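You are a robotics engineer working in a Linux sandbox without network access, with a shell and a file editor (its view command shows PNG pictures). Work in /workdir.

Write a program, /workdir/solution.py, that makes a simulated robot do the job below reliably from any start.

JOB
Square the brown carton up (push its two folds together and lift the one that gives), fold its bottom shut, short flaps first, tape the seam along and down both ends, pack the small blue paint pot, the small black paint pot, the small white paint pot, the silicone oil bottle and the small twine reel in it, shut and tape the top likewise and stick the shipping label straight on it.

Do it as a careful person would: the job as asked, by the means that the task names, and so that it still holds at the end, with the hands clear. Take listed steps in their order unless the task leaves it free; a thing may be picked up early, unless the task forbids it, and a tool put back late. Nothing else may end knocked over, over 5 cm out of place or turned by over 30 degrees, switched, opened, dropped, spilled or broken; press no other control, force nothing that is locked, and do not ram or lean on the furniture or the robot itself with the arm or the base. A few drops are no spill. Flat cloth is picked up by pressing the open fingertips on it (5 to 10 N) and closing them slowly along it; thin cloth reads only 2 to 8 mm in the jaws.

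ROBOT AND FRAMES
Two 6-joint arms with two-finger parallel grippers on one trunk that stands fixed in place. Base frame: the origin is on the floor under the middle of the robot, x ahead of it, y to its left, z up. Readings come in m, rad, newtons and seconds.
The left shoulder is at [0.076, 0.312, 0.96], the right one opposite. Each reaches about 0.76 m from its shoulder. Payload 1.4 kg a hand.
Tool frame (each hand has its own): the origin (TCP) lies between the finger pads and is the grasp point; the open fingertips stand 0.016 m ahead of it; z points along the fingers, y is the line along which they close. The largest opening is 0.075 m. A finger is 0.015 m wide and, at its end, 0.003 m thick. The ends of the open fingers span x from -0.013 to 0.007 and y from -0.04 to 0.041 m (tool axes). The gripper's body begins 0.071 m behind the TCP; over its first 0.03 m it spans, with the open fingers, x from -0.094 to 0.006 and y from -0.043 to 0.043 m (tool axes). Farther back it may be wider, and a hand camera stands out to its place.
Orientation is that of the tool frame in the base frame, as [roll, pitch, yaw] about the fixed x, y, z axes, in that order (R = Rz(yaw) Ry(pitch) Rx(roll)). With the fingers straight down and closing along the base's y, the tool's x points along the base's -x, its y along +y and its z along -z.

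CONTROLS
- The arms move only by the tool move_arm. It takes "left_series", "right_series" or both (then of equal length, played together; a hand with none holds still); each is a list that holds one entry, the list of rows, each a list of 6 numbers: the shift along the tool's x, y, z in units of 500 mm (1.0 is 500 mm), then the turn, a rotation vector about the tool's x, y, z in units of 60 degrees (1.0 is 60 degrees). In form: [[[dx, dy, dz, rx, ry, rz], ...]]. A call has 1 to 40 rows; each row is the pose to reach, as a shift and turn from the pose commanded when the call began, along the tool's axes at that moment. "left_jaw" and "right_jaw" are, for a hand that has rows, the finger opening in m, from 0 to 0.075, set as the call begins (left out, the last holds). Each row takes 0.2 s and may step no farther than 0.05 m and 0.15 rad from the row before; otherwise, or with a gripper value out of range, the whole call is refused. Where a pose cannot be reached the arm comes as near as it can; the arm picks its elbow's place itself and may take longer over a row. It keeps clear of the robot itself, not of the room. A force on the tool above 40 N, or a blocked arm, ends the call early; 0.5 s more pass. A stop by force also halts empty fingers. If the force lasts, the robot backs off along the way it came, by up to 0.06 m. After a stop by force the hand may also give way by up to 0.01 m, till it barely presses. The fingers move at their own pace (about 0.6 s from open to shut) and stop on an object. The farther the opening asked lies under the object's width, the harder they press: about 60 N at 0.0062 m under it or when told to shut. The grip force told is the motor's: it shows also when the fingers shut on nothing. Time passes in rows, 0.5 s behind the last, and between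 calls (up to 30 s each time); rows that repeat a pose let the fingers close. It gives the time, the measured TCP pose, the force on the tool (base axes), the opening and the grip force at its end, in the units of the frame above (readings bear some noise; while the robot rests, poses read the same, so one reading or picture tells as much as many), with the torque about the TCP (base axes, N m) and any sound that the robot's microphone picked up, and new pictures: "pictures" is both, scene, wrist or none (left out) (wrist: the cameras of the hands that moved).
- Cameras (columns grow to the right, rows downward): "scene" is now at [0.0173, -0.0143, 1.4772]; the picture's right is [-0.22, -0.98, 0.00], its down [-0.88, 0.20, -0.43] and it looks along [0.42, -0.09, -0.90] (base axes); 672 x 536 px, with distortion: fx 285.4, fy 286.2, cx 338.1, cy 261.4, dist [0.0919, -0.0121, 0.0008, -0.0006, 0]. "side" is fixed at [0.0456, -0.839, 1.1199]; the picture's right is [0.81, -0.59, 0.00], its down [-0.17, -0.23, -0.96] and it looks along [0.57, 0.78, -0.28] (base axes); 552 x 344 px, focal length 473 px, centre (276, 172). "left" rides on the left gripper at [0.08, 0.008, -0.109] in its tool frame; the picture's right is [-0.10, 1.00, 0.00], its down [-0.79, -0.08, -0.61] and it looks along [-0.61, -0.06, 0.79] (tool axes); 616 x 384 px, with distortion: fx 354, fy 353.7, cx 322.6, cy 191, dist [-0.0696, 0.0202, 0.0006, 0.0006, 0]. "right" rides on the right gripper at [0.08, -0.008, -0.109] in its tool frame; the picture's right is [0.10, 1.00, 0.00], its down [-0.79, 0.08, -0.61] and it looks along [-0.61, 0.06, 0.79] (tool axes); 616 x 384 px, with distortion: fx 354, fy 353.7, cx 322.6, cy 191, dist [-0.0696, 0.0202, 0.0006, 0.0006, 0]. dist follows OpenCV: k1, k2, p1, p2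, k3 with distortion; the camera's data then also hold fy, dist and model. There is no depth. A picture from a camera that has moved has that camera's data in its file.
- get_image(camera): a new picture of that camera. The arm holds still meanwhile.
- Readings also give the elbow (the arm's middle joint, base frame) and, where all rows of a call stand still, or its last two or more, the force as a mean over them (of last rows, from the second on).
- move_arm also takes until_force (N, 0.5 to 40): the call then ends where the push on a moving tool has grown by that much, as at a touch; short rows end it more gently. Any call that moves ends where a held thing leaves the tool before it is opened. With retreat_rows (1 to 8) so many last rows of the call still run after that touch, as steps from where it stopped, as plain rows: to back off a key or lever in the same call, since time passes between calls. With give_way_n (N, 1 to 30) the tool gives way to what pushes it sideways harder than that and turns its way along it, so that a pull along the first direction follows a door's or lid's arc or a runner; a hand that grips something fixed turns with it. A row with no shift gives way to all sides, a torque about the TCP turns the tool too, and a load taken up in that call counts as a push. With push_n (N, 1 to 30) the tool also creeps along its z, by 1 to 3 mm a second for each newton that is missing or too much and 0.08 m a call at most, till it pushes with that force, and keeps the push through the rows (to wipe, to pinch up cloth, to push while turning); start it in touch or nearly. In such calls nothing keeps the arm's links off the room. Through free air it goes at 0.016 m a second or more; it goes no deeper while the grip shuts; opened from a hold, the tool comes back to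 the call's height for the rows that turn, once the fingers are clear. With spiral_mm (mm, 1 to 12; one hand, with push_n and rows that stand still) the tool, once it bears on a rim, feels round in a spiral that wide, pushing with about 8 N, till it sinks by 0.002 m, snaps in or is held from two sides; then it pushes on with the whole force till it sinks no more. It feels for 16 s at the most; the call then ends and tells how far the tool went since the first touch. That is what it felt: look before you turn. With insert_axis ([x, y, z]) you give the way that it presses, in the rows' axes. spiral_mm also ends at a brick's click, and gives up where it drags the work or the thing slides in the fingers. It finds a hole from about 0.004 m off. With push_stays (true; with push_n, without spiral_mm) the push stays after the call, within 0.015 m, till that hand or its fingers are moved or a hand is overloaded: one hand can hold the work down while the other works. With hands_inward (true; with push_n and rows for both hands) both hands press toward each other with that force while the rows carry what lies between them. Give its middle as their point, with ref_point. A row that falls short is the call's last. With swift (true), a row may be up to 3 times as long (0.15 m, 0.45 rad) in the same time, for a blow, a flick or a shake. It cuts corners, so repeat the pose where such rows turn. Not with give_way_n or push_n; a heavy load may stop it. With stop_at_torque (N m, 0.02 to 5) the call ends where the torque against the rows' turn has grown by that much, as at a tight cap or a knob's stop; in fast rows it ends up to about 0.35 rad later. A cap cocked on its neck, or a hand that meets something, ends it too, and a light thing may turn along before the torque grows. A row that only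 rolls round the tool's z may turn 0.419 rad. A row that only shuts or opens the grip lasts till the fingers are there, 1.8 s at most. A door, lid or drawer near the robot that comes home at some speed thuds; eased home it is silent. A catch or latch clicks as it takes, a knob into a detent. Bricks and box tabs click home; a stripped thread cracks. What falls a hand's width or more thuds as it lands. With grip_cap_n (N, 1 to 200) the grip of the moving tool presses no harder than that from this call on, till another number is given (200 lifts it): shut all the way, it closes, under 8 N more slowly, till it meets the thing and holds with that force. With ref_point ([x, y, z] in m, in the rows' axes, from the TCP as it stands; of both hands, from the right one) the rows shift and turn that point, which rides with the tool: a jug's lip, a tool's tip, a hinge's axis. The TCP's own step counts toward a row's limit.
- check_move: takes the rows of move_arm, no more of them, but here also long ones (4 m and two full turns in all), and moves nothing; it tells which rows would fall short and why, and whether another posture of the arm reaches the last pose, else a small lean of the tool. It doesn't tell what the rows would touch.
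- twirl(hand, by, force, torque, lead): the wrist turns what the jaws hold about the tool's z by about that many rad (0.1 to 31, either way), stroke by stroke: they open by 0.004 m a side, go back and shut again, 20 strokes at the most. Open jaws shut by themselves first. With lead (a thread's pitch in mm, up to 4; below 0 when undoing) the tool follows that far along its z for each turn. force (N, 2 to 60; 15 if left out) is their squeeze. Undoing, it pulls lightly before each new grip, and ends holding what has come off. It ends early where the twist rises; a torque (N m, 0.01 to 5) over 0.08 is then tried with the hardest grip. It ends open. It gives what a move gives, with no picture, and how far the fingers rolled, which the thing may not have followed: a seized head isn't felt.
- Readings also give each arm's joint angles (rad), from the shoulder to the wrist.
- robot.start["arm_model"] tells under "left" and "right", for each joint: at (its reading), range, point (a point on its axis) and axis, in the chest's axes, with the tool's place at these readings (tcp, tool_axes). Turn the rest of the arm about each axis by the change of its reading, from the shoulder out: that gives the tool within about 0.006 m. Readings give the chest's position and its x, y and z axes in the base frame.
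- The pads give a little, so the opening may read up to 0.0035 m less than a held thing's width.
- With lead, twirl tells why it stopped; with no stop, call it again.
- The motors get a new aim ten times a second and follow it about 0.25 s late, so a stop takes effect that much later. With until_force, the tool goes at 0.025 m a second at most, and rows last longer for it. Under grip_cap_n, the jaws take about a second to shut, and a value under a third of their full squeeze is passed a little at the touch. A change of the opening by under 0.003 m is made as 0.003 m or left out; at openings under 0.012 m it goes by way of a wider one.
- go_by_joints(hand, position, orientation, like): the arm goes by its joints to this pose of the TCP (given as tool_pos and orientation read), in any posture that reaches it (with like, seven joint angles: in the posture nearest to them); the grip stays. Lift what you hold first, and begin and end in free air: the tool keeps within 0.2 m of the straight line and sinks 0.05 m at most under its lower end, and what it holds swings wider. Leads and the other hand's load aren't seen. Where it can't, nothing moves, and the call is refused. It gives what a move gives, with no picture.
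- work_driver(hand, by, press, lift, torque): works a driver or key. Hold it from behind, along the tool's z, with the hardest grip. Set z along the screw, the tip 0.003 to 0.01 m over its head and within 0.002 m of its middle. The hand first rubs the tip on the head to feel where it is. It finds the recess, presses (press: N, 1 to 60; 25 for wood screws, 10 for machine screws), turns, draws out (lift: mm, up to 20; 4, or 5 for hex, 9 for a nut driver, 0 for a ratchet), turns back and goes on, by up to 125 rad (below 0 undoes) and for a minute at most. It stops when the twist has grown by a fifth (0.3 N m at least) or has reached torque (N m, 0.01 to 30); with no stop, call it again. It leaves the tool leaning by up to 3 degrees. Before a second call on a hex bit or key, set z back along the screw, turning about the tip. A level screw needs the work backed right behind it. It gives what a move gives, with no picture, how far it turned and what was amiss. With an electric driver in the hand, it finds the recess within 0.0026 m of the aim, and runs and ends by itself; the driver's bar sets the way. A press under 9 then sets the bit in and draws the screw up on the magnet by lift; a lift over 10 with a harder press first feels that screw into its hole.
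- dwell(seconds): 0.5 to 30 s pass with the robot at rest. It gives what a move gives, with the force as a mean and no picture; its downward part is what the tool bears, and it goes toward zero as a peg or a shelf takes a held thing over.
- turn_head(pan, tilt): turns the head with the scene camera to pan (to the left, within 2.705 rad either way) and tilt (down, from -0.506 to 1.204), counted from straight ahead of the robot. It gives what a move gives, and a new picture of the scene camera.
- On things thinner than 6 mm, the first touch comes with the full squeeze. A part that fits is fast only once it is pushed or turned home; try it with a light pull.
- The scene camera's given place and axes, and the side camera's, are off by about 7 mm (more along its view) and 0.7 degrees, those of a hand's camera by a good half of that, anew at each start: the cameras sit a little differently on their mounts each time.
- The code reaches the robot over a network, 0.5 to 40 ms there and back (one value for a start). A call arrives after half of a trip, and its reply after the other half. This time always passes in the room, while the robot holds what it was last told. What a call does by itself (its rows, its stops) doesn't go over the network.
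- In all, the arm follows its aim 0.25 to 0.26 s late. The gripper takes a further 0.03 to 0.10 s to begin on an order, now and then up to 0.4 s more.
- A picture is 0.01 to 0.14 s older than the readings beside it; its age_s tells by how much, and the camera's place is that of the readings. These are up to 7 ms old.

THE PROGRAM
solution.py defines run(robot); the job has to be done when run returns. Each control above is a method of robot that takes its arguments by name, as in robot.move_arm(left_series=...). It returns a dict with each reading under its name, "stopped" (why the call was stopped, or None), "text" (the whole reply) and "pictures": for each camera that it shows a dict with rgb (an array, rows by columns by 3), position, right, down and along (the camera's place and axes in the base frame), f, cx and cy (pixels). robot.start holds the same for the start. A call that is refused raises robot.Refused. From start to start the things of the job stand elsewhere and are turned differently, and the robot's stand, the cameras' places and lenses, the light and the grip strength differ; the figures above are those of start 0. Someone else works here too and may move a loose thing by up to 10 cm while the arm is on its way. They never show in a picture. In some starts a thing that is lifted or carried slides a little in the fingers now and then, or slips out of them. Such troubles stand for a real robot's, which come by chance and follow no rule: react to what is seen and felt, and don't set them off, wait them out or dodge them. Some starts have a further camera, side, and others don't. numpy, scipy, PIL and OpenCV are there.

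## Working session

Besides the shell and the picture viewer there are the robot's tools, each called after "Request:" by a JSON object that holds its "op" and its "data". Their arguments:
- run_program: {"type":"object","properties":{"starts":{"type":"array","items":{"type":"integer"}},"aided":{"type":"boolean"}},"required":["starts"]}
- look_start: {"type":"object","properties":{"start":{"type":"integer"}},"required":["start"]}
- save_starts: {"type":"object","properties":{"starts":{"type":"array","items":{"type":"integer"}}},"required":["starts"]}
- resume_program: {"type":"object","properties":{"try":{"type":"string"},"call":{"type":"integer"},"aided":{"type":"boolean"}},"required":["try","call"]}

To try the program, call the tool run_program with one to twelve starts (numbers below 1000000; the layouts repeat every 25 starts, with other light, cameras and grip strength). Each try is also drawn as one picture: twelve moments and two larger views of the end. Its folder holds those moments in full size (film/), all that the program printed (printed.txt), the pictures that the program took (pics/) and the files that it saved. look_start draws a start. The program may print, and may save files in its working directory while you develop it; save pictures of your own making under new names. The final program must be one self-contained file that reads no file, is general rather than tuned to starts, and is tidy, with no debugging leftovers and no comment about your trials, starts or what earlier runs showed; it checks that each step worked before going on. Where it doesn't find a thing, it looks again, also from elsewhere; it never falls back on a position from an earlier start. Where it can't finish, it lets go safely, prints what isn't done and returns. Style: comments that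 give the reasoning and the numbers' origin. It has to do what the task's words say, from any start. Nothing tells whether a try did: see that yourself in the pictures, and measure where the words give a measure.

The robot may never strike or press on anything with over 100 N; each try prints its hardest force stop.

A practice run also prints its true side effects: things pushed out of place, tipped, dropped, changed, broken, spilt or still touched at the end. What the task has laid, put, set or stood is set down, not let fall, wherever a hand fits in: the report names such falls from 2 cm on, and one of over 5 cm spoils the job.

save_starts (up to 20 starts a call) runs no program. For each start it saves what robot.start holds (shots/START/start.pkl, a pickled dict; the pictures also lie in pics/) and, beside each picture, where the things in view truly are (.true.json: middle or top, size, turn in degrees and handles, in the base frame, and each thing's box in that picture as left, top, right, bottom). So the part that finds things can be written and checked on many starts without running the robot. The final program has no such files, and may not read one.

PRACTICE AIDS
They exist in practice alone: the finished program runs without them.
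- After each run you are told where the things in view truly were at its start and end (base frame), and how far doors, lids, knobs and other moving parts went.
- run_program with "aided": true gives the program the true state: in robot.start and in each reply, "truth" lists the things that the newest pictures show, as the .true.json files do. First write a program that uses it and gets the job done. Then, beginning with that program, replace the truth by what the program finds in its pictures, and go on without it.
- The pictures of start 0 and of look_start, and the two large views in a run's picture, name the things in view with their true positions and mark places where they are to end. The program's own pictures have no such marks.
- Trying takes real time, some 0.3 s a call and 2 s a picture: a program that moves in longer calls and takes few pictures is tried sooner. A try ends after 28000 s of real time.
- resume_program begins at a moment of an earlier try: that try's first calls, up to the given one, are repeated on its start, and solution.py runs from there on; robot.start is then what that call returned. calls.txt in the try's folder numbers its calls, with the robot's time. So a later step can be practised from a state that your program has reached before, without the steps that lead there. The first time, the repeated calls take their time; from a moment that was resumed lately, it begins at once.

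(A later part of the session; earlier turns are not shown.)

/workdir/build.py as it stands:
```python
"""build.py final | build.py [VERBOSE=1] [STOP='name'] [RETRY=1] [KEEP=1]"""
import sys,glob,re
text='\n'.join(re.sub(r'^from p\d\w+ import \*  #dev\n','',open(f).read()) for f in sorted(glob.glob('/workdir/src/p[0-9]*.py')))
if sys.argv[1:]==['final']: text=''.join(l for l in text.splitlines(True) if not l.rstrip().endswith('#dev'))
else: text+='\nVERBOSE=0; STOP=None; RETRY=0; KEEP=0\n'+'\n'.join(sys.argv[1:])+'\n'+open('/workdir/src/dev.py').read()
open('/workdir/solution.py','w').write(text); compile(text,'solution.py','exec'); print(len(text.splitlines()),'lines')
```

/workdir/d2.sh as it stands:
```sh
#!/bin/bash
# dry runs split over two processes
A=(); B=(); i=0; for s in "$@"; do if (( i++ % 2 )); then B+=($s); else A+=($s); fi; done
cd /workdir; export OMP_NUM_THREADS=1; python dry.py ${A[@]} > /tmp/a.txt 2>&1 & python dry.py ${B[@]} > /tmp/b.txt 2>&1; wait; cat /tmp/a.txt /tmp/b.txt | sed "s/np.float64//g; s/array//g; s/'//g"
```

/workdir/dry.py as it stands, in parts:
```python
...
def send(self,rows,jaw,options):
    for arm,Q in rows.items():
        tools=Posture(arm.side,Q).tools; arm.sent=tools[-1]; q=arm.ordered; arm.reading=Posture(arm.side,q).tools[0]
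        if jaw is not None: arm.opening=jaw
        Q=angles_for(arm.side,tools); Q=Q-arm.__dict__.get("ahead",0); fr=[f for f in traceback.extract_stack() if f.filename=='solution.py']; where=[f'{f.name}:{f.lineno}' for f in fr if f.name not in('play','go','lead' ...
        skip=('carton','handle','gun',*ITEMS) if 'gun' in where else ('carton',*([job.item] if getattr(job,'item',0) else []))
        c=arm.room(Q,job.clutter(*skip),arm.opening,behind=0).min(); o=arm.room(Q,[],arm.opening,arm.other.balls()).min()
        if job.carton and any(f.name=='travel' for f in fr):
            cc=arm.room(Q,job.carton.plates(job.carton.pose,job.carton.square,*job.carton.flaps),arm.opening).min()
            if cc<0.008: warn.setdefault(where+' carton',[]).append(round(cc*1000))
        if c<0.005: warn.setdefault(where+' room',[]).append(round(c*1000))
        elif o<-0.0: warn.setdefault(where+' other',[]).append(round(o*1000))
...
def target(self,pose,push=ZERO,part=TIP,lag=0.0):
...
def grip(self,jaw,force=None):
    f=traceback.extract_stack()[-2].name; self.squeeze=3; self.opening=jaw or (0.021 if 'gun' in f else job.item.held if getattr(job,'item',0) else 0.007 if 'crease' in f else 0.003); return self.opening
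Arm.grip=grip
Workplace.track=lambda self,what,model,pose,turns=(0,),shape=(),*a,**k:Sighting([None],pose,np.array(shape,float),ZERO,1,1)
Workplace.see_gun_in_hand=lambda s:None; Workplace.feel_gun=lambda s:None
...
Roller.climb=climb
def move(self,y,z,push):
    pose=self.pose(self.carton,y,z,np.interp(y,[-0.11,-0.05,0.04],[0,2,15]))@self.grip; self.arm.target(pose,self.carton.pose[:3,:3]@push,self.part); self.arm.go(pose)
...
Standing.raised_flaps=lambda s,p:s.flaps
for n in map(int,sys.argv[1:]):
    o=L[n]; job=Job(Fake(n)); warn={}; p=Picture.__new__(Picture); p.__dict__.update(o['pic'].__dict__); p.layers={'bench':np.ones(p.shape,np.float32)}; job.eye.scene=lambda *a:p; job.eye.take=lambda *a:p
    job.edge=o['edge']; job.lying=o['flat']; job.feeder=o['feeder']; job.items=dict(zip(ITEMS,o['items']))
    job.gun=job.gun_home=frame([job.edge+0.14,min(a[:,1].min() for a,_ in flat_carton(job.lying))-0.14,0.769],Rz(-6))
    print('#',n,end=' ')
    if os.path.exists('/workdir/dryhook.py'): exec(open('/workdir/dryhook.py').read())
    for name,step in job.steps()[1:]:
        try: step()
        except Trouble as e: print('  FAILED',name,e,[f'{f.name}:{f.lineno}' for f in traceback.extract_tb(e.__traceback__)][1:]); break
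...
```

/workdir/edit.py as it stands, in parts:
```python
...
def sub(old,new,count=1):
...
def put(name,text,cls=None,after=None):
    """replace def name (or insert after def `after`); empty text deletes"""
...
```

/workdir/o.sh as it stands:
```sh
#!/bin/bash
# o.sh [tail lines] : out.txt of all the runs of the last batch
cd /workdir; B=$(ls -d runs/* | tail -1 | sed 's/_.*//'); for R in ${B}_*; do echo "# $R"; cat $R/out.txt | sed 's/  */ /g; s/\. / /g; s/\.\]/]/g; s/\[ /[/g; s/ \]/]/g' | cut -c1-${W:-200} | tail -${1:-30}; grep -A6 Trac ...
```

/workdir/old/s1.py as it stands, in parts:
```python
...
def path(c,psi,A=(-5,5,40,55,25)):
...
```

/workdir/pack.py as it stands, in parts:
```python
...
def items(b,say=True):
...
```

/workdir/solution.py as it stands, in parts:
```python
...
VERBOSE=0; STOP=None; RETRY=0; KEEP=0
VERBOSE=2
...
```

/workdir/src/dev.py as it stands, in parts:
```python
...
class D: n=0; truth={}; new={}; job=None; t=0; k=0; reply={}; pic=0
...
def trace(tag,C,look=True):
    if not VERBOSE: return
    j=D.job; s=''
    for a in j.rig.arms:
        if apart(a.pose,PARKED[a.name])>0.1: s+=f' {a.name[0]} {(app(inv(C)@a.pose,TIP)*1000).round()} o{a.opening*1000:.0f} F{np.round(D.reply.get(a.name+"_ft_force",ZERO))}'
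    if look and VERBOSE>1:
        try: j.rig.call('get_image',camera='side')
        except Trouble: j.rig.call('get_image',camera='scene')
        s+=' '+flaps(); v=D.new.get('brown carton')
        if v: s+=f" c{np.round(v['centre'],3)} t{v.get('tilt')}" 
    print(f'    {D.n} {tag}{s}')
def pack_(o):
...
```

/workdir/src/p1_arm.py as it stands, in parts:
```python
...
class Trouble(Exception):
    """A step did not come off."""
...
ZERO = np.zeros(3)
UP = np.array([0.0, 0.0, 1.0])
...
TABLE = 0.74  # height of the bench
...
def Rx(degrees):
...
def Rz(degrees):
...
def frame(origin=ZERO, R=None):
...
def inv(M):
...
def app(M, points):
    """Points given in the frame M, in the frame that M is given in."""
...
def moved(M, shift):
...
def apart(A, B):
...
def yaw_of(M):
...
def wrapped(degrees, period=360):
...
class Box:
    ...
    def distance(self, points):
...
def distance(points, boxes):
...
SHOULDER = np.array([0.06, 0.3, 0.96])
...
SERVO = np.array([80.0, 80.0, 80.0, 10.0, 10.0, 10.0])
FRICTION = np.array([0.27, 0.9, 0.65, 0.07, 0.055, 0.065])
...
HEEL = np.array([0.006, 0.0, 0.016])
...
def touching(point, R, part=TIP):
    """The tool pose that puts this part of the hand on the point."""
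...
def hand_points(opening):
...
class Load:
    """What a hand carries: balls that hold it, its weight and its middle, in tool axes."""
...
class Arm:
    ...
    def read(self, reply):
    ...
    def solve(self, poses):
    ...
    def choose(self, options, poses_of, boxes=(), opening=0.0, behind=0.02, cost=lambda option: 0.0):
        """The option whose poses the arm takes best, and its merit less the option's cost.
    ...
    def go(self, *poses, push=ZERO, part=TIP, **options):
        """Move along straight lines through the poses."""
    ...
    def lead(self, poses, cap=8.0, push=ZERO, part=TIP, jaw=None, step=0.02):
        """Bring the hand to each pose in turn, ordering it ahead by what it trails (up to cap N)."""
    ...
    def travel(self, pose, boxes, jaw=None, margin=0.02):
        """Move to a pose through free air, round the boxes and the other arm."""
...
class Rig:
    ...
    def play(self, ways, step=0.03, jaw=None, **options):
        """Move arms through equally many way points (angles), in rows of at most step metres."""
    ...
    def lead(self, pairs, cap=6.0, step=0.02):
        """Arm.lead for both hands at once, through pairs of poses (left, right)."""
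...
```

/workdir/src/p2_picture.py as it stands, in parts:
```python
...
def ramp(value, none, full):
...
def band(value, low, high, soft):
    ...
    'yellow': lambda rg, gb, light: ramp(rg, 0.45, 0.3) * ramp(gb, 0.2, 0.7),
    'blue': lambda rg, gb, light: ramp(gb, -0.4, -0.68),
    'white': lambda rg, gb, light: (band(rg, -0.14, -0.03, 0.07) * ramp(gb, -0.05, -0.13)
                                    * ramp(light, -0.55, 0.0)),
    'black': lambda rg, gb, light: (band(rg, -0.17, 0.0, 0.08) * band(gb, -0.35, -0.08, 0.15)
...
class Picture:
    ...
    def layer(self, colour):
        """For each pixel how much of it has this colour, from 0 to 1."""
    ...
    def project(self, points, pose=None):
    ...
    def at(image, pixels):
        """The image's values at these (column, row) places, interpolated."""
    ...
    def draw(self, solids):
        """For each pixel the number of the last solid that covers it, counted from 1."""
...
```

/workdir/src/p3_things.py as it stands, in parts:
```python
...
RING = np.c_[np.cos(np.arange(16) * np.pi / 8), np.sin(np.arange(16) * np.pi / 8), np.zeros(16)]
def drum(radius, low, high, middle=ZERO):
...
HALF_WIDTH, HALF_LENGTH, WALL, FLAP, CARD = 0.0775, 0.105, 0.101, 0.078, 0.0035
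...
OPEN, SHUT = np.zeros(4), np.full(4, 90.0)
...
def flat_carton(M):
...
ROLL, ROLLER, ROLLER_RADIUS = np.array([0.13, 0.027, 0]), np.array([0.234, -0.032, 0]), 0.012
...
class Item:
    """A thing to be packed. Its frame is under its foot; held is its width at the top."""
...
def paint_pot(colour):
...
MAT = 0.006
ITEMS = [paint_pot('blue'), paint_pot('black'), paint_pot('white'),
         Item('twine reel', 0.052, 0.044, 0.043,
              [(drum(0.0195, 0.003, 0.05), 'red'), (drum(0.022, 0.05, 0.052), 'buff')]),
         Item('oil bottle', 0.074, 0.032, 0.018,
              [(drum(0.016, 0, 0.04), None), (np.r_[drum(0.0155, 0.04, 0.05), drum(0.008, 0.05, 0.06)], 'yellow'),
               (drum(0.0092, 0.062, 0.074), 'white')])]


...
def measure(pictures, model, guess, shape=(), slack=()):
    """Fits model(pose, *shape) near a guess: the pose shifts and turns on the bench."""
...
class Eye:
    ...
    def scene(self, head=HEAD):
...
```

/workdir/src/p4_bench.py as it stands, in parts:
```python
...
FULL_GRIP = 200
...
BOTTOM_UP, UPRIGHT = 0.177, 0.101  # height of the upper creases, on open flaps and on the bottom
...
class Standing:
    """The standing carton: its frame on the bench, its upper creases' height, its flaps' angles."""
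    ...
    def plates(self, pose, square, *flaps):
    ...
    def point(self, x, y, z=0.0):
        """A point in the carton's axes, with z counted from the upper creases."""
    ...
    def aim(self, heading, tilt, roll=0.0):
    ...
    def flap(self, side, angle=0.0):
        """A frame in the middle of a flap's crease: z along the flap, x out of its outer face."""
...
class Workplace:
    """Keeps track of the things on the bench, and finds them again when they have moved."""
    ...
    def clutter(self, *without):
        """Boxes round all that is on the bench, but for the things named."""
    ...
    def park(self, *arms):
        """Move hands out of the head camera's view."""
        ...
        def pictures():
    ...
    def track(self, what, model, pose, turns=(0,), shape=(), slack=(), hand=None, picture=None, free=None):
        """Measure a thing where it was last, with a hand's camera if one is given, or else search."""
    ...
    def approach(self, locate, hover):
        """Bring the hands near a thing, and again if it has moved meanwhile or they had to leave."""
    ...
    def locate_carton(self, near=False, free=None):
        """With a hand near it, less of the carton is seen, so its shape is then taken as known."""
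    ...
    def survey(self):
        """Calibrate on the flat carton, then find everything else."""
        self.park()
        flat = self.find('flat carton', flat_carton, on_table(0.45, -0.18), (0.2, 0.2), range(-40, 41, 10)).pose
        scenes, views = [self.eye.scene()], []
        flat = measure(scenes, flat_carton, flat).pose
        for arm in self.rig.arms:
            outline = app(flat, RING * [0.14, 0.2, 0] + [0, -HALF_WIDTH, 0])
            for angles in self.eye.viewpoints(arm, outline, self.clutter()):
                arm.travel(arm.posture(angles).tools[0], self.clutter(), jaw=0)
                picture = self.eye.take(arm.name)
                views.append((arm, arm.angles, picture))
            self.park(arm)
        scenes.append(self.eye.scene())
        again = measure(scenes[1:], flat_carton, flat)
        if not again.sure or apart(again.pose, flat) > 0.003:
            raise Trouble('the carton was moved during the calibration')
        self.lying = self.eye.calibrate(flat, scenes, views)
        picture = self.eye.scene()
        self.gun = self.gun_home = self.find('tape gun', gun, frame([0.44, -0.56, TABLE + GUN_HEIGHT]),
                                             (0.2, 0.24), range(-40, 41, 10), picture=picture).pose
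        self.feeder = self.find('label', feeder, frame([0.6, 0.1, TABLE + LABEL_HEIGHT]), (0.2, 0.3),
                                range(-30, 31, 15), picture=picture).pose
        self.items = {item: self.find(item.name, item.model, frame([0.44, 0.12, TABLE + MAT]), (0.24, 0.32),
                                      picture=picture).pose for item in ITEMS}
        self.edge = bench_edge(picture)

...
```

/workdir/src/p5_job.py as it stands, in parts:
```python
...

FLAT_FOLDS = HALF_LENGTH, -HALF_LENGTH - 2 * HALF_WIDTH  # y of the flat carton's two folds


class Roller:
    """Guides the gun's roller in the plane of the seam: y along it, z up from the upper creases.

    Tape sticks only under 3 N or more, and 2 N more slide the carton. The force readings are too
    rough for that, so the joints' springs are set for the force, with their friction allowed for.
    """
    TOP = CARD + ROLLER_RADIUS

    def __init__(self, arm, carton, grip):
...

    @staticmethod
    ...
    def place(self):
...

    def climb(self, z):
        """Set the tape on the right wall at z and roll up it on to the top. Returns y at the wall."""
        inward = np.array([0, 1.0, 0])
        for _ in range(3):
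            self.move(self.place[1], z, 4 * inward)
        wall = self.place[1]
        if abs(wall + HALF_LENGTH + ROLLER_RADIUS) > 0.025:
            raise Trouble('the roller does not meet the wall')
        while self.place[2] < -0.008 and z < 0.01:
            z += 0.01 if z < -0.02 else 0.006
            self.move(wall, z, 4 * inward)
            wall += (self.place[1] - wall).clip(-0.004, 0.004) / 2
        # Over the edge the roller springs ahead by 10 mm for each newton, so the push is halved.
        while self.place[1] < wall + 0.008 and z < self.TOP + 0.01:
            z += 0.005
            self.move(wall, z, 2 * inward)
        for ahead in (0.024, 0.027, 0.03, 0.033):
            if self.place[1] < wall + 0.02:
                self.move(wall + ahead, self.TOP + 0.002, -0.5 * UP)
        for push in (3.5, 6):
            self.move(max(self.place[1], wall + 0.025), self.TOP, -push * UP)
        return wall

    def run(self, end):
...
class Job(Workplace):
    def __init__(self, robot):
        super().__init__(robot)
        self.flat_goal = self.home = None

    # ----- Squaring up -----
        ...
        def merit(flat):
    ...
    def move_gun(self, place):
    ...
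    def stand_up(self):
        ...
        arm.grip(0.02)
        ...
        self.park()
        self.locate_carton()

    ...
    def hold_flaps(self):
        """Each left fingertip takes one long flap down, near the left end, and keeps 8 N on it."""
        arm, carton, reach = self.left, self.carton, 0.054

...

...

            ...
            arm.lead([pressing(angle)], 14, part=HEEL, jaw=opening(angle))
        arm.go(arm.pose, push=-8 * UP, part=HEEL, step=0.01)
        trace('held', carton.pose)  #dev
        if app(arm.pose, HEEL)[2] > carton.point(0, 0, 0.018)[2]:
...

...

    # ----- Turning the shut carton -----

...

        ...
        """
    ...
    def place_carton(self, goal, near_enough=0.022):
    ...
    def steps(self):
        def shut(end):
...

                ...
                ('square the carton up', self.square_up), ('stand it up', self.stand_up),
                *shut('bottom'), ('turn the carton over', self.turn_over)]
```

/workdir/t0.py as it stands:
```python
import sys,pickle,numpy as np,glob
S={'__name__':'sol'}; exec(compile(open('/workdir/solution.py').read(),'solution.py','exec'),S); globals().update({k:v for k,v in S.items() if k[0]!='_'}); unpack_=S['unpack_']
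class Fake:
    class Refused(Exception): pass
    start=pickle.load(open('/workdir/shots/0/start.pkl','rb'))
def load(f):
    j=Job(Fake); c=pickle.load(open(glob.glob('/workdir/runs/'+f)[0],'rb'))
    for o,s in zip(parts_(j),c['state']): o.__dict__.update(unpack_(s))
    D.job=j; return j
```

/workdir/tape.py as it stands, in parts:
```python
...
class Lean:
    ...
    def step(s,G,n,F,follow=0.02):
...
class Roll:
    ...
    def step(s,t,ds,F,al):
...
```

View /workdir/v/m.png

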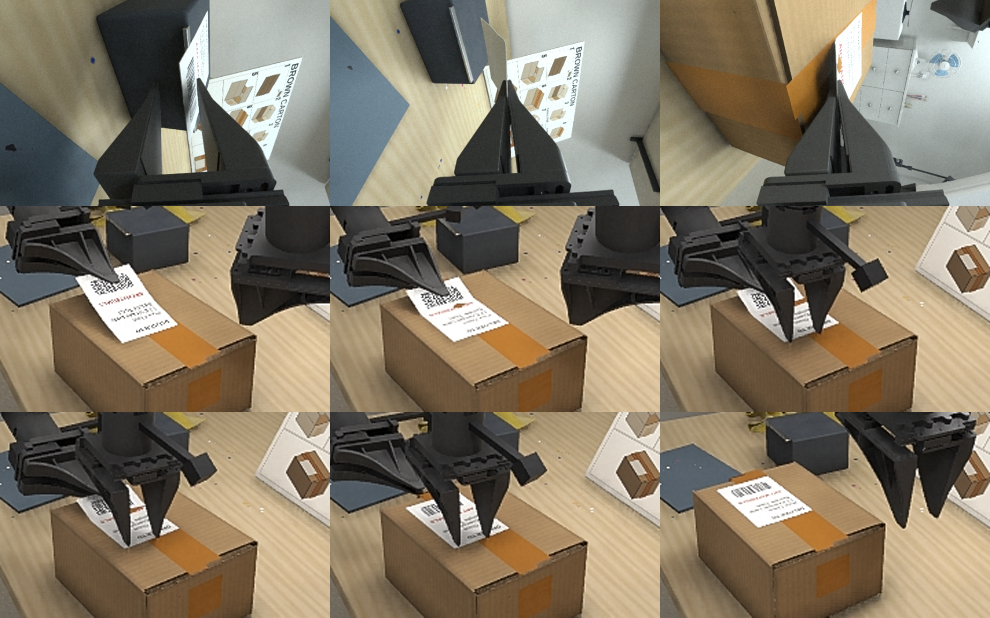

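```bash
cd /workdir && cat > /tmp/e.py <<'E'
from edit import *
put('move','''
    def move(self, y, z, push=ZERO):
        """One step toward y, z: with this push along it, and steered by the last miss across it."""
        arm, normal = self.arm, push / max(np.linalg.norm(push), 1e-9)
        # The gun leans more as it goes, as the wrist needs.
        pose = self.pose(self.carton, y, z, np.interp(y, [-0.11, -0.05, 0.04], [0, 2, 15])) @ self.grip
        angles = arm.solve(pose)[0]
        self.friction += (abs(angles - self.last) / 0.008).clip(0, 1) * (np.sign(angles - self.last) * FRICTION
                                                                         - self.friction)
        self.last = angles
        self.steering -= 0.4 * normal * (normal @ self.steering)
        force = self.carton.pose[:3, :3] @ (push + self.steering)
        before = arm.rig.heard.count('rip')  #dev
        arm.rig.play({arm: [arm.target(pose, force, self.part, self.friction / SERVO)]}, 0.008)
        miss = self.place - [0, y, z]
        print(f'({normal[1] + normal[2]:.0f}', *(self.place * 1000).round().astype(int), end='r' * (arm.rig.heard.count('rip') - before) + ') ') if VERBOSE else 0  #dev
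        if np.abs(miss).max() > 0.045:
            raise Trouble('the roller has lost the carton')
        self.steering = (self.steering - 80 * (miss - normal * (normal @ miss))).clip(-3, 3)
''','Roller')
put('climb','''
    def climb(self, z):
        """Set the tape on the right wall at z and roll up it on to the top. Returns y at the wall."""
        push = np.array([0, 6.0, 0])
        for share in (0.5, 1, 1):
            self.move(self.place[1], z, share * push)
        wall = self.place[1]
        if abs(wall + HALF_LENGTH + ROLLER_RADIUS) > 0.025:
            raise Trouble('the roller does not meet the wall')
        while self.place[2] < -0.012 and z < 0.01:
            z += 0.01 if z < -0.025 else 0.005
            self.move(wall, z, push)
            wall += (self.place[1] - wall).clip(-0.004, 0.004) / 2
        # Pushed over the edge it would spring ahead by 10 mm for each newton, so it is lifted round.
        for ahead, z in ((0, z), (0, 0.012), (0.004, self.TOP + 0.01), (0.018, self.TOP + 0.012)):
            self.move(wall + ahead, z)
        for _ in range(4):
            if self.place[1] < wall + 0.016:
                self.move(wall + 0.022, self.TOP + 0.012)
        for push in (3, 6):
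            self.move(max(self.place[1], wall + 0.02), self.TOP, -push * UP)
        return wall
''','Roller')
sub('''    Tape sticks only under 3 N or more, and 2 N more slide the carton. The force readings are too
    rough for that, so''','''    Tape sticks only under 3 N or more, and at 8 N the held carton slides. The force readings are too
    rough for that, so''')
sub('''        arm.go(arm.pose, push=-8 * UP, part=HEEL, step=0.01)
''','''        # The push to the right stands against the roller's.
        arm.go(arm.pose, push=carton.pose[:3, :3] @ [0, -2.5, -10], part=HEEL, step=0.01)
''')
sub("and keeps 8 N on it","and keeps 10 N on it")

# ---- things
sub('''    'blue': lambda rg, gb, light: ramp(gb, -0.4, -0.68),
''','''    'blue': lambda rg, gb, light: ramp(gb, -0.4, -0.68),
    'mat': lambda rg, gb, light: band(rg, -0.36, -0.17, 0.07) * band(gb, -0.45, -0.2, 0.12) * ramp(light, -0.1, -0.4),
''')
sub('''ITEMS = [paint_pot('blue'), paint_pot('black'), paint_pot('white'),
         Item('twine reel', 0.052, 0.044, 0.043,
              [(drum(0.0195, 0.003, 0.05), 'red'), (drum(0.022, 0.05, 0.052), 'buff')]),
         Item('oil bottle', 0.074, 0.032, 0.018,
              [(drum(0.016, 0, 0.04), None), (np.r_[drum(0.0155, 0.04, 0.05), drum(0.008, 0.05, 0.06)], 'yellow'),
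               (drum(0.0092, 0.062, 0.074), 'white')])]
''','''ITEMS = [paint_pot('blue'), paint_pot('black'), paint_pot('white'),
         Item('oil bottle', 0.074, 0.032, 0.018,
              [(drum(0.016, 0, 0.04), None), (np.r_[drum(0.0155, 0.04, 0.05), drum(0.008, 0.05, 0.06)], 'yellow'),
               (drum(0.0092, 0.062, 0.074), 'white')]),
         Item('twine reel', 0.052, 0.044, 0.043,
              [(drum(0.0195, 0.003, 0.05), 'red'), (drum(0.022, 0.05, 0.052), 'buff')])]
''')
put('ground','''
def ground(picture, x, y):
    """A level frame on the mat or the bench at x, y, and the share of a disc there that shows it."""
    pixels = picture.project(np.r_[RING[::2] * 0.015, RING * 0.03] + [x, y, TABLE + MAT / 2])
    seen = picture.at(picture.hidden, pixels) == 0
    mat, bench = ((picture.at(picture.layer(colour), pixels) * seen).mean() for colour in ('mat', 'bench'))
    return frame([x, y, TABLE + MAT * (mat > bench)]), max(mat, bench)
''',after='bench_edge')

put('locate_item','''
    def locate_item(self, item, hand=None, picture=None):
        seen = self.track(item.name, item.model, self.items[item], hand=hand, picture=picture)
        # Whether it stands on the mat or beside it makes 4 mm in its measured place.
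        foot = ground(seen.pictures[0], *seen.pose[:2, 3])[0]
        if abs(foot[2, 3] - seen.pose[2, 3]) > MAT / 2:
            foot[:3, 3] = measure(seen.pictures, item.model, foot).pose[:3, 3]
        self.items[item] = foot
        return foot
''','Workplace',after='locate_carton')

sub('''    # ----- Turning the shut carton -----''','''    # ----- Packing -----

    def grasp(self, arm, item, foot, tilts=None):
        """The best tool pose on the top of an item that stands at foot, and its merit."""
        top = foot[:3, 3] + UP * (item.height - GRASP_DEPTH)
        if arm is self.right:
            # A lean across the fingers gains reach; as they shut, the item rocks into line with them.
            options = [(Rz(heading) @ Rx(lean) @ PACKING_AIM, lean / 150)
                       for heading in range(-120, -14, 15) for lean in (0, 5, 10, 15)]
        else:
            options = [(aim(arm.heading(top) + aside, tilt), abs(aside) / 1000 + tilt / 1000)
                       for aside in range(-45, 46, 15) for tilt in tilts or (15, 25, 35)]
        (R, _), merit = arm.choose(options, lambda option: [frame(top + UP * z, option[0]) for z in (0, 0.05)],
                                   self.clutter(item), ITEM_JAW, cost=lambda option: option[1])
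        return frame(top, R), merit

    def take_item(self, arm, item, tilts=None):
        """Returns the tool pose in which it was gripped."""
        def pose():
            return self.grasp(arm, item, self.items[item], tilts)[0]

        self.approach(lambda near: self.locate_item(item, near and arm),
                      lambda: arm.travel(moved(pose(), UP * 0.05), self.clutter(), ITEM_JAW, 0.015))
        grasp = pose()
        if VERBOSE: print('   grasp', arm.name, np.round(arm.chosen, 3))  #dev
        arm.lead([moved(grasp, UP * 0.03), moved(grasp, UP * 0.012), grasp, grasp], 6)
        if abs(arm.grip(0, ITEM_GRIP) - item.held) > 0.008:
            raise Trouble(f'the fingers missed the {item.name}')
        trace('grip', self.items[item])  #dev
        # One ball holds all of it that hangs below the fingers; each weighs under 1 N.
        self.in_hand, arm.load = item, Load([*grasp[2, :3] * (0.025 - item.height), 0.035], 0.6)
        arm.go(moved(grasp, UP * 0.05), step=0.015)
        self.feel_item(arm)
        return grasp

    def feel_item(self, arm):
        if arm.opening < self.in_hand.held / 2:
            raise Trouble(f'the {self.in_hand.name} has slipped out of the fingers')

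    def let_go_item(self, arm, jaw):
        self.feel_item(arm)
        self.in_hand, arm.load = None, Load()
        arm.grip(jaw)

    def relay(self, item):
        """The left hand brings an item to the free place at which the right one takes it best."""
        arm, picture, start = self.left, self.eye.scene(), self.items[item]
        places = [ground(picture, x, y) for x in np.arange(self.edge + 0.04, 0.55, 0.015)
                  for y in np.arange(-0.15, 0.2, 0.015) if np.hypot(x - SHOULDER[0], y + SHOULDER[1]) < 0.56]
        places = [foot for foot, even in places if even > 0.8]
        if not places:
            raise Trouble('there is no free place between the hands')
        goal = max(places, key=lambda foot: sum(self.grasp(hand, item, foot)[1] for hand in self.rig.arms)
                   - 0.2 * apart(foot, start))
        tilts = max(([15], [25], [35]), key=lambda tilts: sum(self.grasp(arm, item, foot, tilts)[1]
                                                              for foot in (start, goal)))
        if VERBOSE: print('   relay', goal[:3, 3], len(places), tilts, [round(self.grasp(hand, item, goal)[1], 2) for hand in self.rig.arms])  #dev
        self.take_item(arm, item, tilts)
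        pose = self.grasp(arm, item, goal, tilts)[0]
        arm.travel(moved(pose, UP * 0.04), self.clutter(item), margin=0.012)
        self.items[item] = goal
        arm.lead([moved(pose, UP * z) for z in (0.02, 0.006, -0.002)], 5, step=0.012)
        trace('set', goal)  #dev
        self.let_go_item(arm, ITEM_JAW)
        arm.go(moved(pose, UP * 0.06), step=0.02)
        self.park(arm)

    def pack(self, item):
        arm, carton = self.right, self.carton
        self.place_carton(self.home, 0.035)
        picture = self.eye.scene()
        for each in self.items:
            self.locate_item(each, picture=picture)
        if self.grasp(arm, item, self.items[item])[1] < -0.2:
            self.relay(item)
        self.take_item(arm, item)
        x, y, lean = SLOTS[ITEMS.index(item)]

        def holding(x, y, z, lean=0.0):
            """The tool pose with the item's foot at x, y and its lowest edge z above the carton's floor."""
            foot = [x, y, 2 * CARD + z + item.width / 2 * abs(np.sin(np.radians(lean)))]
            return (carton.pose @ frame(foot, Rz(-90) @ Rx(lean))
                    @ frame(UP * (item.height - GRASP_DEPTH), PACKING_AIM))

        def way_in():
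            # Straight down the carton's middle, and only then aside to the item's place.
            return ([holding(0, min(y, -0.035), z) for z in (0.195, 0.12, 0.07)]
                    + [holding(0.7 * x, y, 0.035, 0.7 * lean), holding(x, y, 0.008, lean), holding(x, y, -0.001, lean)])

        self.approach(lambda near: self.locate_carton(near, [self.left]) if near else carton.pose,
                      lambda: arm.travel(way_in()[0], self.clutter(item), margin=0.015))
        self.feel_item(arm)
        arm.lead(way_in(), 5)
        trace('in', carton.pose)  #dev
        self.let_go_item(arm, item.held + 0.014)
        del self.items[item]
        arm.go(*way_in()[-3::-1], step=0.02)
        self.park()

    # ----- The label -----

    def take_label(self):
        """Pinch the end that stands out from the feeder, and peel the label off upward."""
        arm = self.left

        def locate(near):
            self.feeder = self.track('label', feeder, self.feeder, range(-30, 31, 15)).pose
            return self.feeder

        def pinch(x, z=0.0):
            # The free end curls up by about 15 mm.
            return self.feeder @ frame([x, 0, 0.015 + z], aim(0, 78, 90))

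        self.approach(locate, lambda: arm.travel(pinch(-0.12, 0.01), self.clutter(), 0.03, 0.015))
        arm.lead([pinch(x) for x in (-0.1, -0.1, -0.075, -0.065, -0.065)])
        trace('at', self.feeder)  #dev
        arm.grip(0, FULL_GRIP)
        arm.load = Load([0, 0, 0.07, 0.05], 0.01)
        arm.go(pinch(-0.07, 0.015), pinch(-0.09, 0.04), pinch(-0.15, 0.08), step=0.01)
        trace('peeled', self.feeder)  #dev

    def stick_label(self):
        """The left hand lays it along the seam; the right fingertips hold it, then dab it down."""
        left, right, carton = self.left, self.right, self.carton

        def laying(y, z):
            return touching(carton.point(LABEL_ASIDE, y, CARD + z), carton.aim(-90, 70, 90))

        def dabbing(y, z):
            return touching(carton.point(LABEL_ASIDE, y, CARD + z), carton.aim(90, 15))

        def dab(y):
            right.lead([dabbing(y, 0.018)])
            right.go(dabbing(y, 0), push=-7 * UP, step=0.01)

        self.place_carton(self.home)
        self.take_label()
        self.approach(lambda near: self.locate_carton(near, [right]),
                      lambda: left.travel(laying(0.04, 0.11), self.clutter()))
        # Its free end hangs down, touches first and sticks; the hand gives way as the rest comes down.
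        left.lead([laying(y, z) for y, z in ((0.03, 0.08), (0.03, 0.06), (0.036, 0.04), (0.04, 0.025), (0.04, 0.015))], 5)
        trace('laid', carton.pose)  #dev
        right.travel(dabbing(-0.035, 0.04), self.clutter(), 0.035, 0.015)
        dab(-0.035)
        trace('held', carton.pose)  #dev
        left.load = Load()
        left.grip(0.006)
        left.go(*[laying(0.04 + out, 0.015 + out / 5) for out in (0.015, 0.03, 0.06)], step=0.005)
        left.go(laying(0.14, 0.08))
        self.park(left)
        for y in (-0.035, -0.012, 0.012, 0.035):
            if y > -0.03:
                dab(y)
            right.go(dabbing(y, 0.025))
        self.park()
        trace('end', carton.pose)  #dev
        self.locate_carton()

    # ----- Turning the shut carton -----''')
sub('''FLAT_FOLDS = HALF_LENGTH, -HALF_LENGTH - 2 * HALF_WIDTH  # y of the flat carton's two folds
''','''FLAT_FOLDS = HALF_LENGTH, -HALF_LENGTH - 2 * HALF_WIDTH  # y of the flat carton's two folds

# The items are held by their tops, with a force that carries them and dents nothing.
GRASP_DEPTH, ITEM_JAW, ITEM_GRIP = 0.004, 0.07, 20
# The right hand packs with its camera to the right and raised. In the carton's right half that
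# stays above the right flap. For each item: x, y in the carton and the hand's lean from the wall.
PACKING_AIM = aim(0, 9, 180)
SLOTS = (0.045, -0.078, 12), (-0.045, -0.078, -12), (0.045, -0.008, 12), (0, -0.043, 0), (-0.045, -0.008, -12)
LABEL_ASIDE = -0.022  # on the near half of the top, as the card on the bench shows it
''')
sub("        self.flat_goal = self.home = None\n","        self.flat_goal = self.home = self.in_hand = None\n")
sub('''                *shut('bottom'), ('turn the carton over', self.turn_over)]''','''                *shut('bottom'), ('turn the carton over', self.turn_over),
                *[(f'pack the {item.name}', lambda item=item: self.pack(item)) for item in ITEMS],
                *shut('top'), ('stick the label on', self.stick_label),
                ('put the tape gun back', lambda: self.move_gun(self.gun_home))]''')
E
python /tmp/e.py && python build.py VERBOSE=1 && python - <<'E'
import re
s=open('/workdir/dry.py').read()
s=s.replace("*([job.item] if getattr(job,'item',0) else []))","*([cur[0]] if cur[0] else []))").replace("job.item.held if getattr(job,'item',0) else","cur[0].held if cur[0] else")
s=s.replace("def move(self,y,z,push):","def move(self,y,z,push=ZERO):")
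s=s.replace("for n in map(int","cur=[None]\nfor n in map(int")
s=s.replace("job.items=dict(zip(ITEMS,o['items']))","job.items=dict(zip(ITEMS,[o['items'][k] for k in (0,1,2,4,3)]))")
s=s.replace("p.layers={'bench':np.ones(p.shape,np.float32)};","p.layers={}; p.layers['bench']=np.maximum(p.layer('bench'),((p.draw([a for a,_ in flat_carton(o['flat'])])>0)|p.hidden).astype(np.float32)); p.layer('mat'); p.hidden=p.hidden&False;")
s=s.replace("        try: step()","        cur[0]=next((i for i in ITEMS if name.endswith(i.name)),None)\n        if ONLY and not any(w in name for w in ONLY): continue\n        try: step()")
s=s.replace("cur=[None]\n","""cur=[None]; ONLY=os.environ.get('ONLY','').split(',') if os.environ.get('ONLY') else None
Workplace.locate_item=lambda s,item,*a,**k:s.items[item]
_take=Job.take_item
def take_item(self,arm,item,*a):
    r=_take(self,arm,item,*a); m=(p.draw([drum(item.width/2+0.003,0,item.height,self.items[item][:3,3])])>0)&(p.draw([drum(0.024,0,i.height,M[:3,3]) for i,M in self.items.items() if i is not item])==0)
    if apart(self.items[item],first[item])<0.01: p.layers['mat'][m]=1; p.layers['bench'][m]=0
    return r
Job.take_item=take_item
""")
s=s.replace("    print('#',n,end=' ')","    first=dict(job.items); print('#',n,end=' ')")
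s=s.replace("        if job.carton and any(f.name=='travel' for f in fr):","        if job.carton and any(f.name in('travel','pack') for f in fr) and not any(f.name=='wring' for f in fr):")
open('/workdir/dry.py','w').write(s)
E
cat dryhook.py 2>/dev/null; python - <<'E'
import sys; sys.path.insert(0,'/workdir/src')
import pickle,numpy as np
L=pickle.load(open('/workdir/layouts.pkl','rb')); print(L[0].keys(), type(L[0]['pic']), L[0]['pic'].bench, list(L[0]['pic'].__dict__))
E
```

```text
2170 lines
dict_keys(['edge', 'flat', 'gun', 'feeder', 'items', 'pic']) <class 'p2_picture.Picture'> [0.03141689 0.1686163  5.063372  ] ['focal', 'centre', 'told', 'pose', 'shape', 'rgb', 'hidden', 'tones', 'bench', 'layers']
```

```bash
cd /workdir && python - <<'E'
s=open('/workdir/dry.py').read()
s=s.replace("        if ONLY and not any(w in name for w in ONLY): continue\n","        if ONLY and name=='square the carton up': job.carton=Standing(job.home.copy(),UPRIGHT,90.0)\n        if ONLY and 'label' in name: job.carton.flaps=SHUT.copy(); job.items={}\n        if ONLY and not any(w in name for w in ONLY+['make room']): continue\n")
open('/workdir/dry.py','w').write(s)
import sys; sys.path.insert(0,'/workdir/src')
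import pickle,numpy as np,json,glob
L=pickle.load(open('/workdir/layouts.pkl','rb'))
print([None if L[n]['gun'] is None else (int(L[n]['gun'][0,3]*100),int(L[n]['gun'][1,3]*100)) for n in range(25)])
print([(int(L[n]['flat'][0,3]*100),int(L[n]['flat'][1,3]*100)) for n in range(25)])
E
time ONLY=pack,label,back ./d2.sh 0 2 | grep -v "^ *grasp\|^ *ck" | cut -c1-300
```

```text
[(44, -76), (60, -65), (36, -63), (59, -77), (54, -66), (44, -66), (33, -44), (50, -38), (34, -41), (39, -62), (60, -74), (41, -55), (39, -54), (33, -48), (53, -69), (54, -75), (35, -49), (41, -55), (57, -77), (38, -73), (50, -80), (40, -46), (53, -52), (58, -72), (46, -51)]
[(50, -13), (47, -12), (49, -28), (37, -21), (46, -19), (44, -26), (40, -8), (46, -21), (44, -8), (49, -24), (44, -9), (43, -21), (47, -16), (40, -15), (51, -19), (47, -12), (44, -8), (51, -22), (51, -14), (44, -27), (47, -22), (48, -10), (50, -7), (52, -17), (52, -17)]
# 0   rest [ 0.28 -0.75] 15 flat [ 0.46 -0.18] 0 ((-75, 42, -90), ([1.039, 0.023])) ((62, 45, 90), ([0.439, 0.022])) home [ 0.46  -0.225]
   relay [0.444 0.03  0.74 ] 166 [15] [(-0.02), (0.0)]
   relay [0.444 0.03  0.74 ] 166 [15] [(-0.02), (0.0)]
   relay [0.489 0.03  0.74 ] 166 [15] [(-0.02), (0.0)]
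   relay [0.369 0.06  0.74 ] 166 [15] [(-0.02), (0.0)]
    {pack:1894 carton: -11, pack:1898 carton: -2, take_label:1920 room: -35, dab:1934 other: -16, dab:1935 other: -27}
# 2   rest [ 0.3  -0.77] 0 flat [ 0.49 -0.27] 0 ((-45, 42, 90), ([0.573, 0.016])) ((35, 38, 90), ([0.651, 0.016])) home [ 0.46  -0.263]
   relay [0.393 0.15  0.74 ] 26 [15] [(-0.02), (-0.03)]
    {pack:1894 carton: -11, pack:1898 carton: -1, <lambda>:1915 carton: 1, take_label:1920 room: -34, dab:1934 other: -16, dab:1935 other: -27}
real	0m28.670s
user	0m37.559s
sys	0m0.754s
```

```bash
cd /workdir && cat > /tmp/t.py <<'E'
exec(open('/workdir/t0.py').read())
C=Standing(frame(),UPRIGHT,90.0); P=C.plates(C.pose,90,*C.flaps)
def holding(item,x,y,z,lean=0.0,tilt=9):
    foot = [x, y, 2 * CARD + z + item.width / 2 * abs(np.sin(np.radians(lean)))]
    return frame(foot, Rz(-90) @ Rx(lean)) @ frame(UP * (item.height - GRASP_DEPTH), aim(0,tilt,180))
for tilt in (9,14,18):
  for item,(x,y,l) in zip(ITEMS,SLOTS):
    way=[holding(item,0, min(y, -0.035), z,0,tilt) for z in (0.195, 0.12, 0.07)]+[holding(item,0.7 * x, y, 0.035, 0.7 * l,tilt), holding(item,x, y, -0.001, l,tilt)]
    H=hand_points(item.held+0.014); o=[]
    for M in way[2:]:
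        d=np.array([b.distance(app(M,H)) for b in P]); i,k=np.unravel_index(d.argmin(),d.shape); o.append(f'{d.min()*1000:.0f}@{i}{(H[k]*1000).round().astype(int)}')
    print(tilt,item.name[:5],*o)
E
python /tmp/t.py
```

```text
9 blue  17@10[ 6 26 16] 6@7[-97 -54 -58] -1@7[-97 -54 -58]
9 black 17@10[ 6 26 16] 6@1[-97  54 -58] -1@1[-97  54 -58]
9 white 22@1[-97  54 -58] 4@4[-97 -54 -71] -1@7[-97 -54 -58]
9 oil b 33@1[-97  44 -58] 32@1[-97  44 -58] 14@10[  86  -20 -100]
9 twine 19@1[-97  56 -58] 2@1[-97  56 -58] -2@1[-75  52 -50]
14 blue  16@10[ 6 26 16] 4@7[-97 -54 -58] -2@7[-71 -54 -58]
14 black 16@10[ 6 26 16] 4@1[-97  54 -58] -2@1[-71  54 -58]
14 white 22@1[-97  54 -58] -0@4[-97 -54 -71] -2@7[-71 -54 -58]
14 oil b 32@1[-97  44 -58] 32@1[-97  44 -58] 18@10[  86  -20 -100]
14 twine 19@1[-97  56 -58] -0@4[-97 -56 -71] -2@1[-48  52 -50]
18 blue  15@10[ 6 26 16] 3@7[-97 -54 -58] -1@7[-46 -54 -58]
18 black 15@10[ 6 26 16] 3@1[-97  54 -58] -1@1[-46  54 -58]
18 white 22@1[-97  54 -58] -1@4[-97  26 -71] -1@7[-46 -54 -58]
18 oil b 32@1[-97  44 -58] 25@4[ -95  -15 -108] 23@4[ -95  -15 -108]
18 twine 19@1[-97  56 -58] -1@4[-97  28 -71] -2@1[-20  56 -71]
```

```bash
cd /workdir && cat > /tmp/e.py <<'E'
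from edit import *
sub("(0.045, -0.078, 12), (-0.045, -0.078, -12), (0.045, -0.008, 12), (0, -0.043, 0), (-0.045, -0.008, -12)","(0.044, -0.076, 14), (-0.044, -0.076, -14), (0.044, -0.01, 14), (0, -0.043, 0), (-0.044, -0.01, -14)")
sub("""    print(f'    {D.n} {tag}{s}')""","""    for n,v in D.new.items():
        if VERBOSE>1 and look and ('label' in n and 'label' in D.name or D.name.split()[-1] in n and 'pack' in D.name): s+=f" {n[-8:]} {(app(inv(C),v['centre'])*1000).round()} t{v.get('tilt')} y{round(wrapped(v.get('yaw',0)-yaw_of(C),180))}"
    print(f'    {D.n} {tag}{s}')""")
E
python /tmp/e.py && python build.py VERBOSE=2
```

```text
2172 lines
```

Request:
{"op": "resume_program", "data": {"try": "084_start0", "call": 287, "aided": true}}

```text
start 0: the program ran to its end; ended at 761 s after 234 calls; force stops 0; side effects: pk blue is still touched; picture: runs/085_start0/film.png
truly, at the start (base frame, m): brown carton middle [0.503, -0.131, 0.742], turned -96.0 degrees; small blue paint pot middle [0.487, 0.254, 0.776], turned -89.0 degrees; brown carton inside top [0.459, -0.126, 0.821], turned -96.0 degrees; small black paint pot middle [0.499, 0.177, 0.776], turned -81.0 degrees; small white paint pot middle [0.512, 0.1, 0.776], turned -73.0 degrees; silicone oil bottle middle [0.413, 0.209, 0.783], turned -81.0 degrees; small twine reel middle [0.428, 0.12, 0.772], turned 99.0 degrees; shipping label middle [0.621, 0.033, 0.815], turned -87.0 degrees; brown carton left bottom flap middle [0.42, -0.095, 0.748], turned to 0.0 degrees (shut 90.0, open 0.0); brown carton front bottom flap middle [0.414, -0.122, 0.742], turned to 0.0 degrees (shut 90.0, open 0.0); brown carton back bottom flap middle [0.397, -0.276, 0.751], turned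 to 0.0 degrees (shut 90.0, open 0.0); brown carton left wall middle [0.506, -0.104, 0.748], turned to 2.0 degrees (shut 90.0, open 0.0); brown carton right bottom flap middle [0.398, -0.303, 0.744], turned to -0.0 degrees (shut 90.0, open 0.0); brown carton back wall middle [0.487, -0.285, 0.751], turned to 178.0 degrees (shut 90.0, open 0.0); brown carton right wall middle [0.484, -0.313, 0.744], turned to 2.0 degrees (shut 90.0, open 0.0); brown carton left top flap middle [0.592, -0.113, 0.748], turned to 0.0 degrees (shut 90.0, open 0.0)
truly, at the end (base frame, m): brown carton middle [0.639, -0.18, 0.743], turned 129.0 degrees; small blue paint pot middle [0.565, -0.361, 0.903], turned -175.0 degrees; small black paint pot middle [0.499, 0.177, 0.776], turned -81.0 degrees; small white paint pot middle [0.512, 0.1, 0.776], turned -73.0 degrees; silicone oil bottle middle [0.413, 0.208, 0.783], turned -81.0 degrees; small twine reel middle [0.428, 0.12, 0.772], turned 99.0 degrees; shipping label middle [0.621, 0.033, 0.815], turned -87.0 degrees; brown carton back top flap middle [0.564, -0.233, 0.889], turned to 15.2 degrees (shut 90.0, open 0.0); brown carton left top flap middle [0.638, -0.316, 0.821], turned to -1.4 degrees (shut 90.0, open 0.0); brown carton back wall middle [0.633, -0.176, 0.901], turned to 92.4 degrees (shut 90.0, open 0.0); brown carton left wall middle [0.704, -0.261, 0.822], turned to 87.6 degrees (shut 90.0, open 0.0); brown carton front top flap middle [0.569, -0.237, 0.742], turned to 1.7 degrees (shut 90.0, open 0.0); brown carton right top flap middle [0.502, -0.151, 0.82], turned to 1.1 degrees (shut 90.0, open 0.0); brown carton right wall middle [0.568, -0.095, 0.822], turned to 87.6 degrees (shut 90.0, open 0.0); brown carton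 right bottom flap middle [0.627, -0.098, 0.824], turned to 92.9 degrees (shut 90.0, open 0.0); carton leaflet middle [0.932, -0.28, 0.873], turned -96.0 degrees
truly, parts that move: brown carton left bottom flap turns from 90 (shut) to 0 (open) degrees: 0 at the start, 0 to 93.4 on the way, 93.3 at the end; brown carton front bottom flap turns from 90 (shut) to 0 (open) degrees: 0 at the start, 0 to 90.4 on the way, 90.3 at the end; brown carton back bottom flap turns from 90 (shut) to 0 (open) degrees: 0 at the start, 0 to 90.4 on the way, 90.3 at the end; brown carton left wall turns from 90 (shut) to 0 (open) degrees: 2 at the start, 2 to 87.6 on the way, 87.6 at the end; brown carton right bottom flap turns from 90 (shut) to 0 (open) degrees: -0 at the start, -0 to 94.9 on the way, 92.9 at the end; brown carton back wall turns from 90 (shut) to 0 (open) degrees: 178 at the start, 92.4 to 178 on the way, 92.4 at the end; brown carton right wall turns from 90 (shut) to 0 (open) degrees: 2 at the start, 2 to 87.6 on the way, 87.6 at the end; brown carton left top flap turns from 90 (shut) to 0 (open) degrees: 0 at the start, -1.4 to 0.1 on the way, -1.4 at the end
```

```bash
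cd /workdir && W=900 ./o.sh 200 | grep -v "see carton.* e $\|see carton.* e [a-z]\|tape gun\|flip \|wrung\|held l" | cut -c1-700 | sed 's/bb=9. //; s/fb=9. //; s/lb=9. //; s/rb=9. //; s/lw=.. *//'
```

```text
# runs/085_start0
resumed /workdir/runs/084_start0/ck0287.pkl
== 287 t390 (0s) tape the first half of the bottom seam
 ck 287
 291 see carton [0.442 -0.222] -5 [89 49 95 40 95] 0.98 0.88 0.7 e [-2 11] bb=42 fb=45 ft=2 
 301 see carton [0.44 -0.223] -4 [89 90 90 90 90] 0.99 0.81 0.7 e [-1 11] ft=3 
 316 held [-3 -0 -2] [-0 0.2 -0.5] 0.64 roller moved [-2 -2 3] ('e', array([9., 11., -2]), array([4., 9., -1]))
(1 -2 -126 -59) (1 -1 -126 -60) (1 -1 -126 -60) (1 -4 -125 -54) (1 1 -125 -39r) (1 4 -124 -27) (1 3 -123 -16) (1 1 -122 -11r) (0 5 -122 -9) (0 4 -123 11) (0 4 -118 22) (0 0 -105 24) (-1 -3 -104 17r) (-1 1 -104 19) 334 corner l [12 65 194] o44 F[-1 2 8] r [19 -130 406] o22 F[-1 -0 4] ft=2 c[0.364 -0.222 0.869] t90
(-1 2 -104 20) (-1 0 -81 21r) (-1 -1 -50 20) (-1 5 -32 21) (-1 6 -30 22r) (-1 5 -15 22) (-1 4 2 22r) (-1 3 12 22r) (-1 2 24 22r) (-1 2 38 22) 347 laid r [22 68 409] o22 F[-1 -2 7] c[0.365 -0.222 0.869] t90
 heard 348 snap
 heard 9 1
== 356 t486 (106s) turn the carton round for the rest of the bottom seam
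 ck 356
 361 see carton [0.444 -0.221] -4 [90 90 90 88 90] 1.00 0.65 1.1 e [0 10] ft=1 
 373 see carton [0.479 -0.229] -106 [87 89 89 85 87] 0.95 0.73 1.1 e [-3 12] bt=1
== 381 t550 (164s) tape the second half of the bottom seam
 ck 381
 385 see carton [0.458 -0.225] -2 [90 83 83 82 84] 0.99 0.80 0.7 e [-1 12] 
 392 see carton [0.458 -0.227] -3 [89 90 90 90 90] 0.99 0.79 0.7 e [-2 11] 
 407 held [-3 -0 -3] [-0.1 -0.3 -0.4] 0.67 roller moved [-1 -2 4] ('e', array([9., 12., -1]), array([2., 9., 0]))
(1 -3 -126 -62) (1 -2 -126 -62) (1 -3 -125 -62) (1 2 -124 -48) (1 2 -124 -39r) (1 3 -124 -26) (1 2 -123 -18) (1 3 -122 -12) (0 2 -123 -11r) (0 9 -123 16) (0 -2 -117 18) (0 0 -106 26) (-1 -2 -104 17r) (-1 1 -104 20) 425 corner l [7 64 196] o44 F[0 1 8] r [19 -130 407] o22 F[-2 -0 5] c[0.542 -0.245 0.869] t90
(-1 1 -105 20) (-1 1 -106 21) (-1 -1 -36 22r) (-1 6 -11 22r) (-1 7 -10 23) (-1 5 -6 23) (-1 3 9 23r) (-1 2 27 23r) (-1 2 37 23r) 437 laid r [22 67 409] o22 F[-1 -1 6] c[0.542 -0.245 0.869] t90
 heard 438 snap
 heard 8 1
== 446 t643 (266s) turn the carton over
 ck 446
 451 see carton [0.462 -0.226] -2 [90 90 90 88 90] 0.96 0.83 0.6 e [-1 11] 
 471 SURE carton [0.445 -0.217] -3 [91 0 1 -1 4] 0.57 0.75 1.7 e 
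== 471 t678 (304s) pack the blue paint pot
 ck 471
 476 see carton [0.433 -0.205] -12 [92 -2 3 -5 3] 0.93 0.84 0.7 e [-7 17] 
 485 see blue paint pot [0.473 0.269] 0 1.00 0.88 1.5 e [-14 15] 0 
 485 see black paint pot [0.486 0.192] -1 0.90 0.84 1.6 e [-13 15] 0 
 485 see white paint pot [0.504 0.115] -1 0.92 0.85 1.7 e [-8 15] 0 
 485 UNSURE oil bottle [0.418 0.134] 0 0.00 -0.00 10.0 e [5 -75] 0 
 485 see oil bottle [0.404 0.225] 0 0.88 0.65 1.6 e [-9 16] 0 
 485 UNSURE twine reel [0.399 0.222] 0 0.33 0.08 1.7 e [-29 102] 0 
 485 see twine reel [0.418 0.134] 0 1.00 0.83 1.0 e [-10 14] 0 
 relay [0.462 0.03 0.74] 122 [15] [np.float64(-0.02), np.float64(0.0)]
 487 see blue paint pot [0.473 0.269] 0 1.00 0.89 1.5 e [-14 15] 0 
 489 see blue paint pot [0.471 0.268] 1 1.00 0.95 0.3 e [-16 14] 0 
 grasp left [0.901 0.012]
 495 grip l [7 -0 41] o36 F[-0 -1 2] rt=2 c[0.523 -0.238 0.742] t0 aint pot [16 -12 30] t0 y-89 aint pot [28 -91 30] t0 y-81 aint pot [41 -168 30] t0 y-73
 501 set l [5 -4 43] o36 F[1 -0 4] rt=2 c[0.523 -0.238 0.742] t0 aint pot [7 -11 30] t0 y61 aint pot [37 147 36] t0 y-81 aint pot [50 70 36] t0 y-73
 505 see blue paint pot [0.459 0.033] -1 1.00 0.83 1.7 e [-10 14] 0 
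 507 see blue paint pot [0.463 0.03] -2 1.00 0.95 0.3 e [-6 11] 0 
 grasp right [0.249 0.018]
 513 grip r [0 3 43] o36 F[0 -0 2] rt=2 c[0.523 -0.238 0.742] t0 aint pot [7 -11 30] t0 y62 aint pot [36 147 36] t0 y-81 aint pot [49 70 36] t0 y-73
 516 see carton [0.471 -0.221] 2 [91 0 -4 -4 8] 0.93 0.80 0.6 e [-6 14] rt=2 
 STOP stopped in row 2 (right hand): the arm was blocked (hand on something outside); the comman
FAILED 521 a move was stopped in row 2 (right hand): the arm was blocked (hand on something outside); the commanded pose is now the measured one ['<lambda>:2072', 'pack:1894', 'lead:442', 'play:507']
```

```bash
cd /workdir && tail -12 runs/085_start0/calls.txt | cut -c1-220; python - <<'E'
import cv2,glob,numpy as np
R='runs/085_start0/'
def P(cam): return sorted(glob.glob(R+f'pics/*{cam}.png'),key=lambda s:int(s.split('/')[-1].split('_')[0]))
f=sorted(glob.glob(R+'film/*'))[-1]
I=[cv2.imread(P('scene')[-1])[100:400,150:550],cv2.imread(P('side')[-1])[30:330,50:450],cv2.resize(cv2.imread(f),(400,300))]
cv2.imwrite('v/m.png',np.hstack(I))
E
```

```text
510 744.6 s move_arm
511 745.3 s move_arm
512 748.8 s move_arm
513 748.8 s get_image
514 750.1 s move_arm
515 754.5 s move_arm
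516 754.5 s get_image
517 755.4 s move_arm
518 756.7 s move_arm
519 758.1 s move_arm
520 759.7 s move_arm
521 761.1 s move_arm
```

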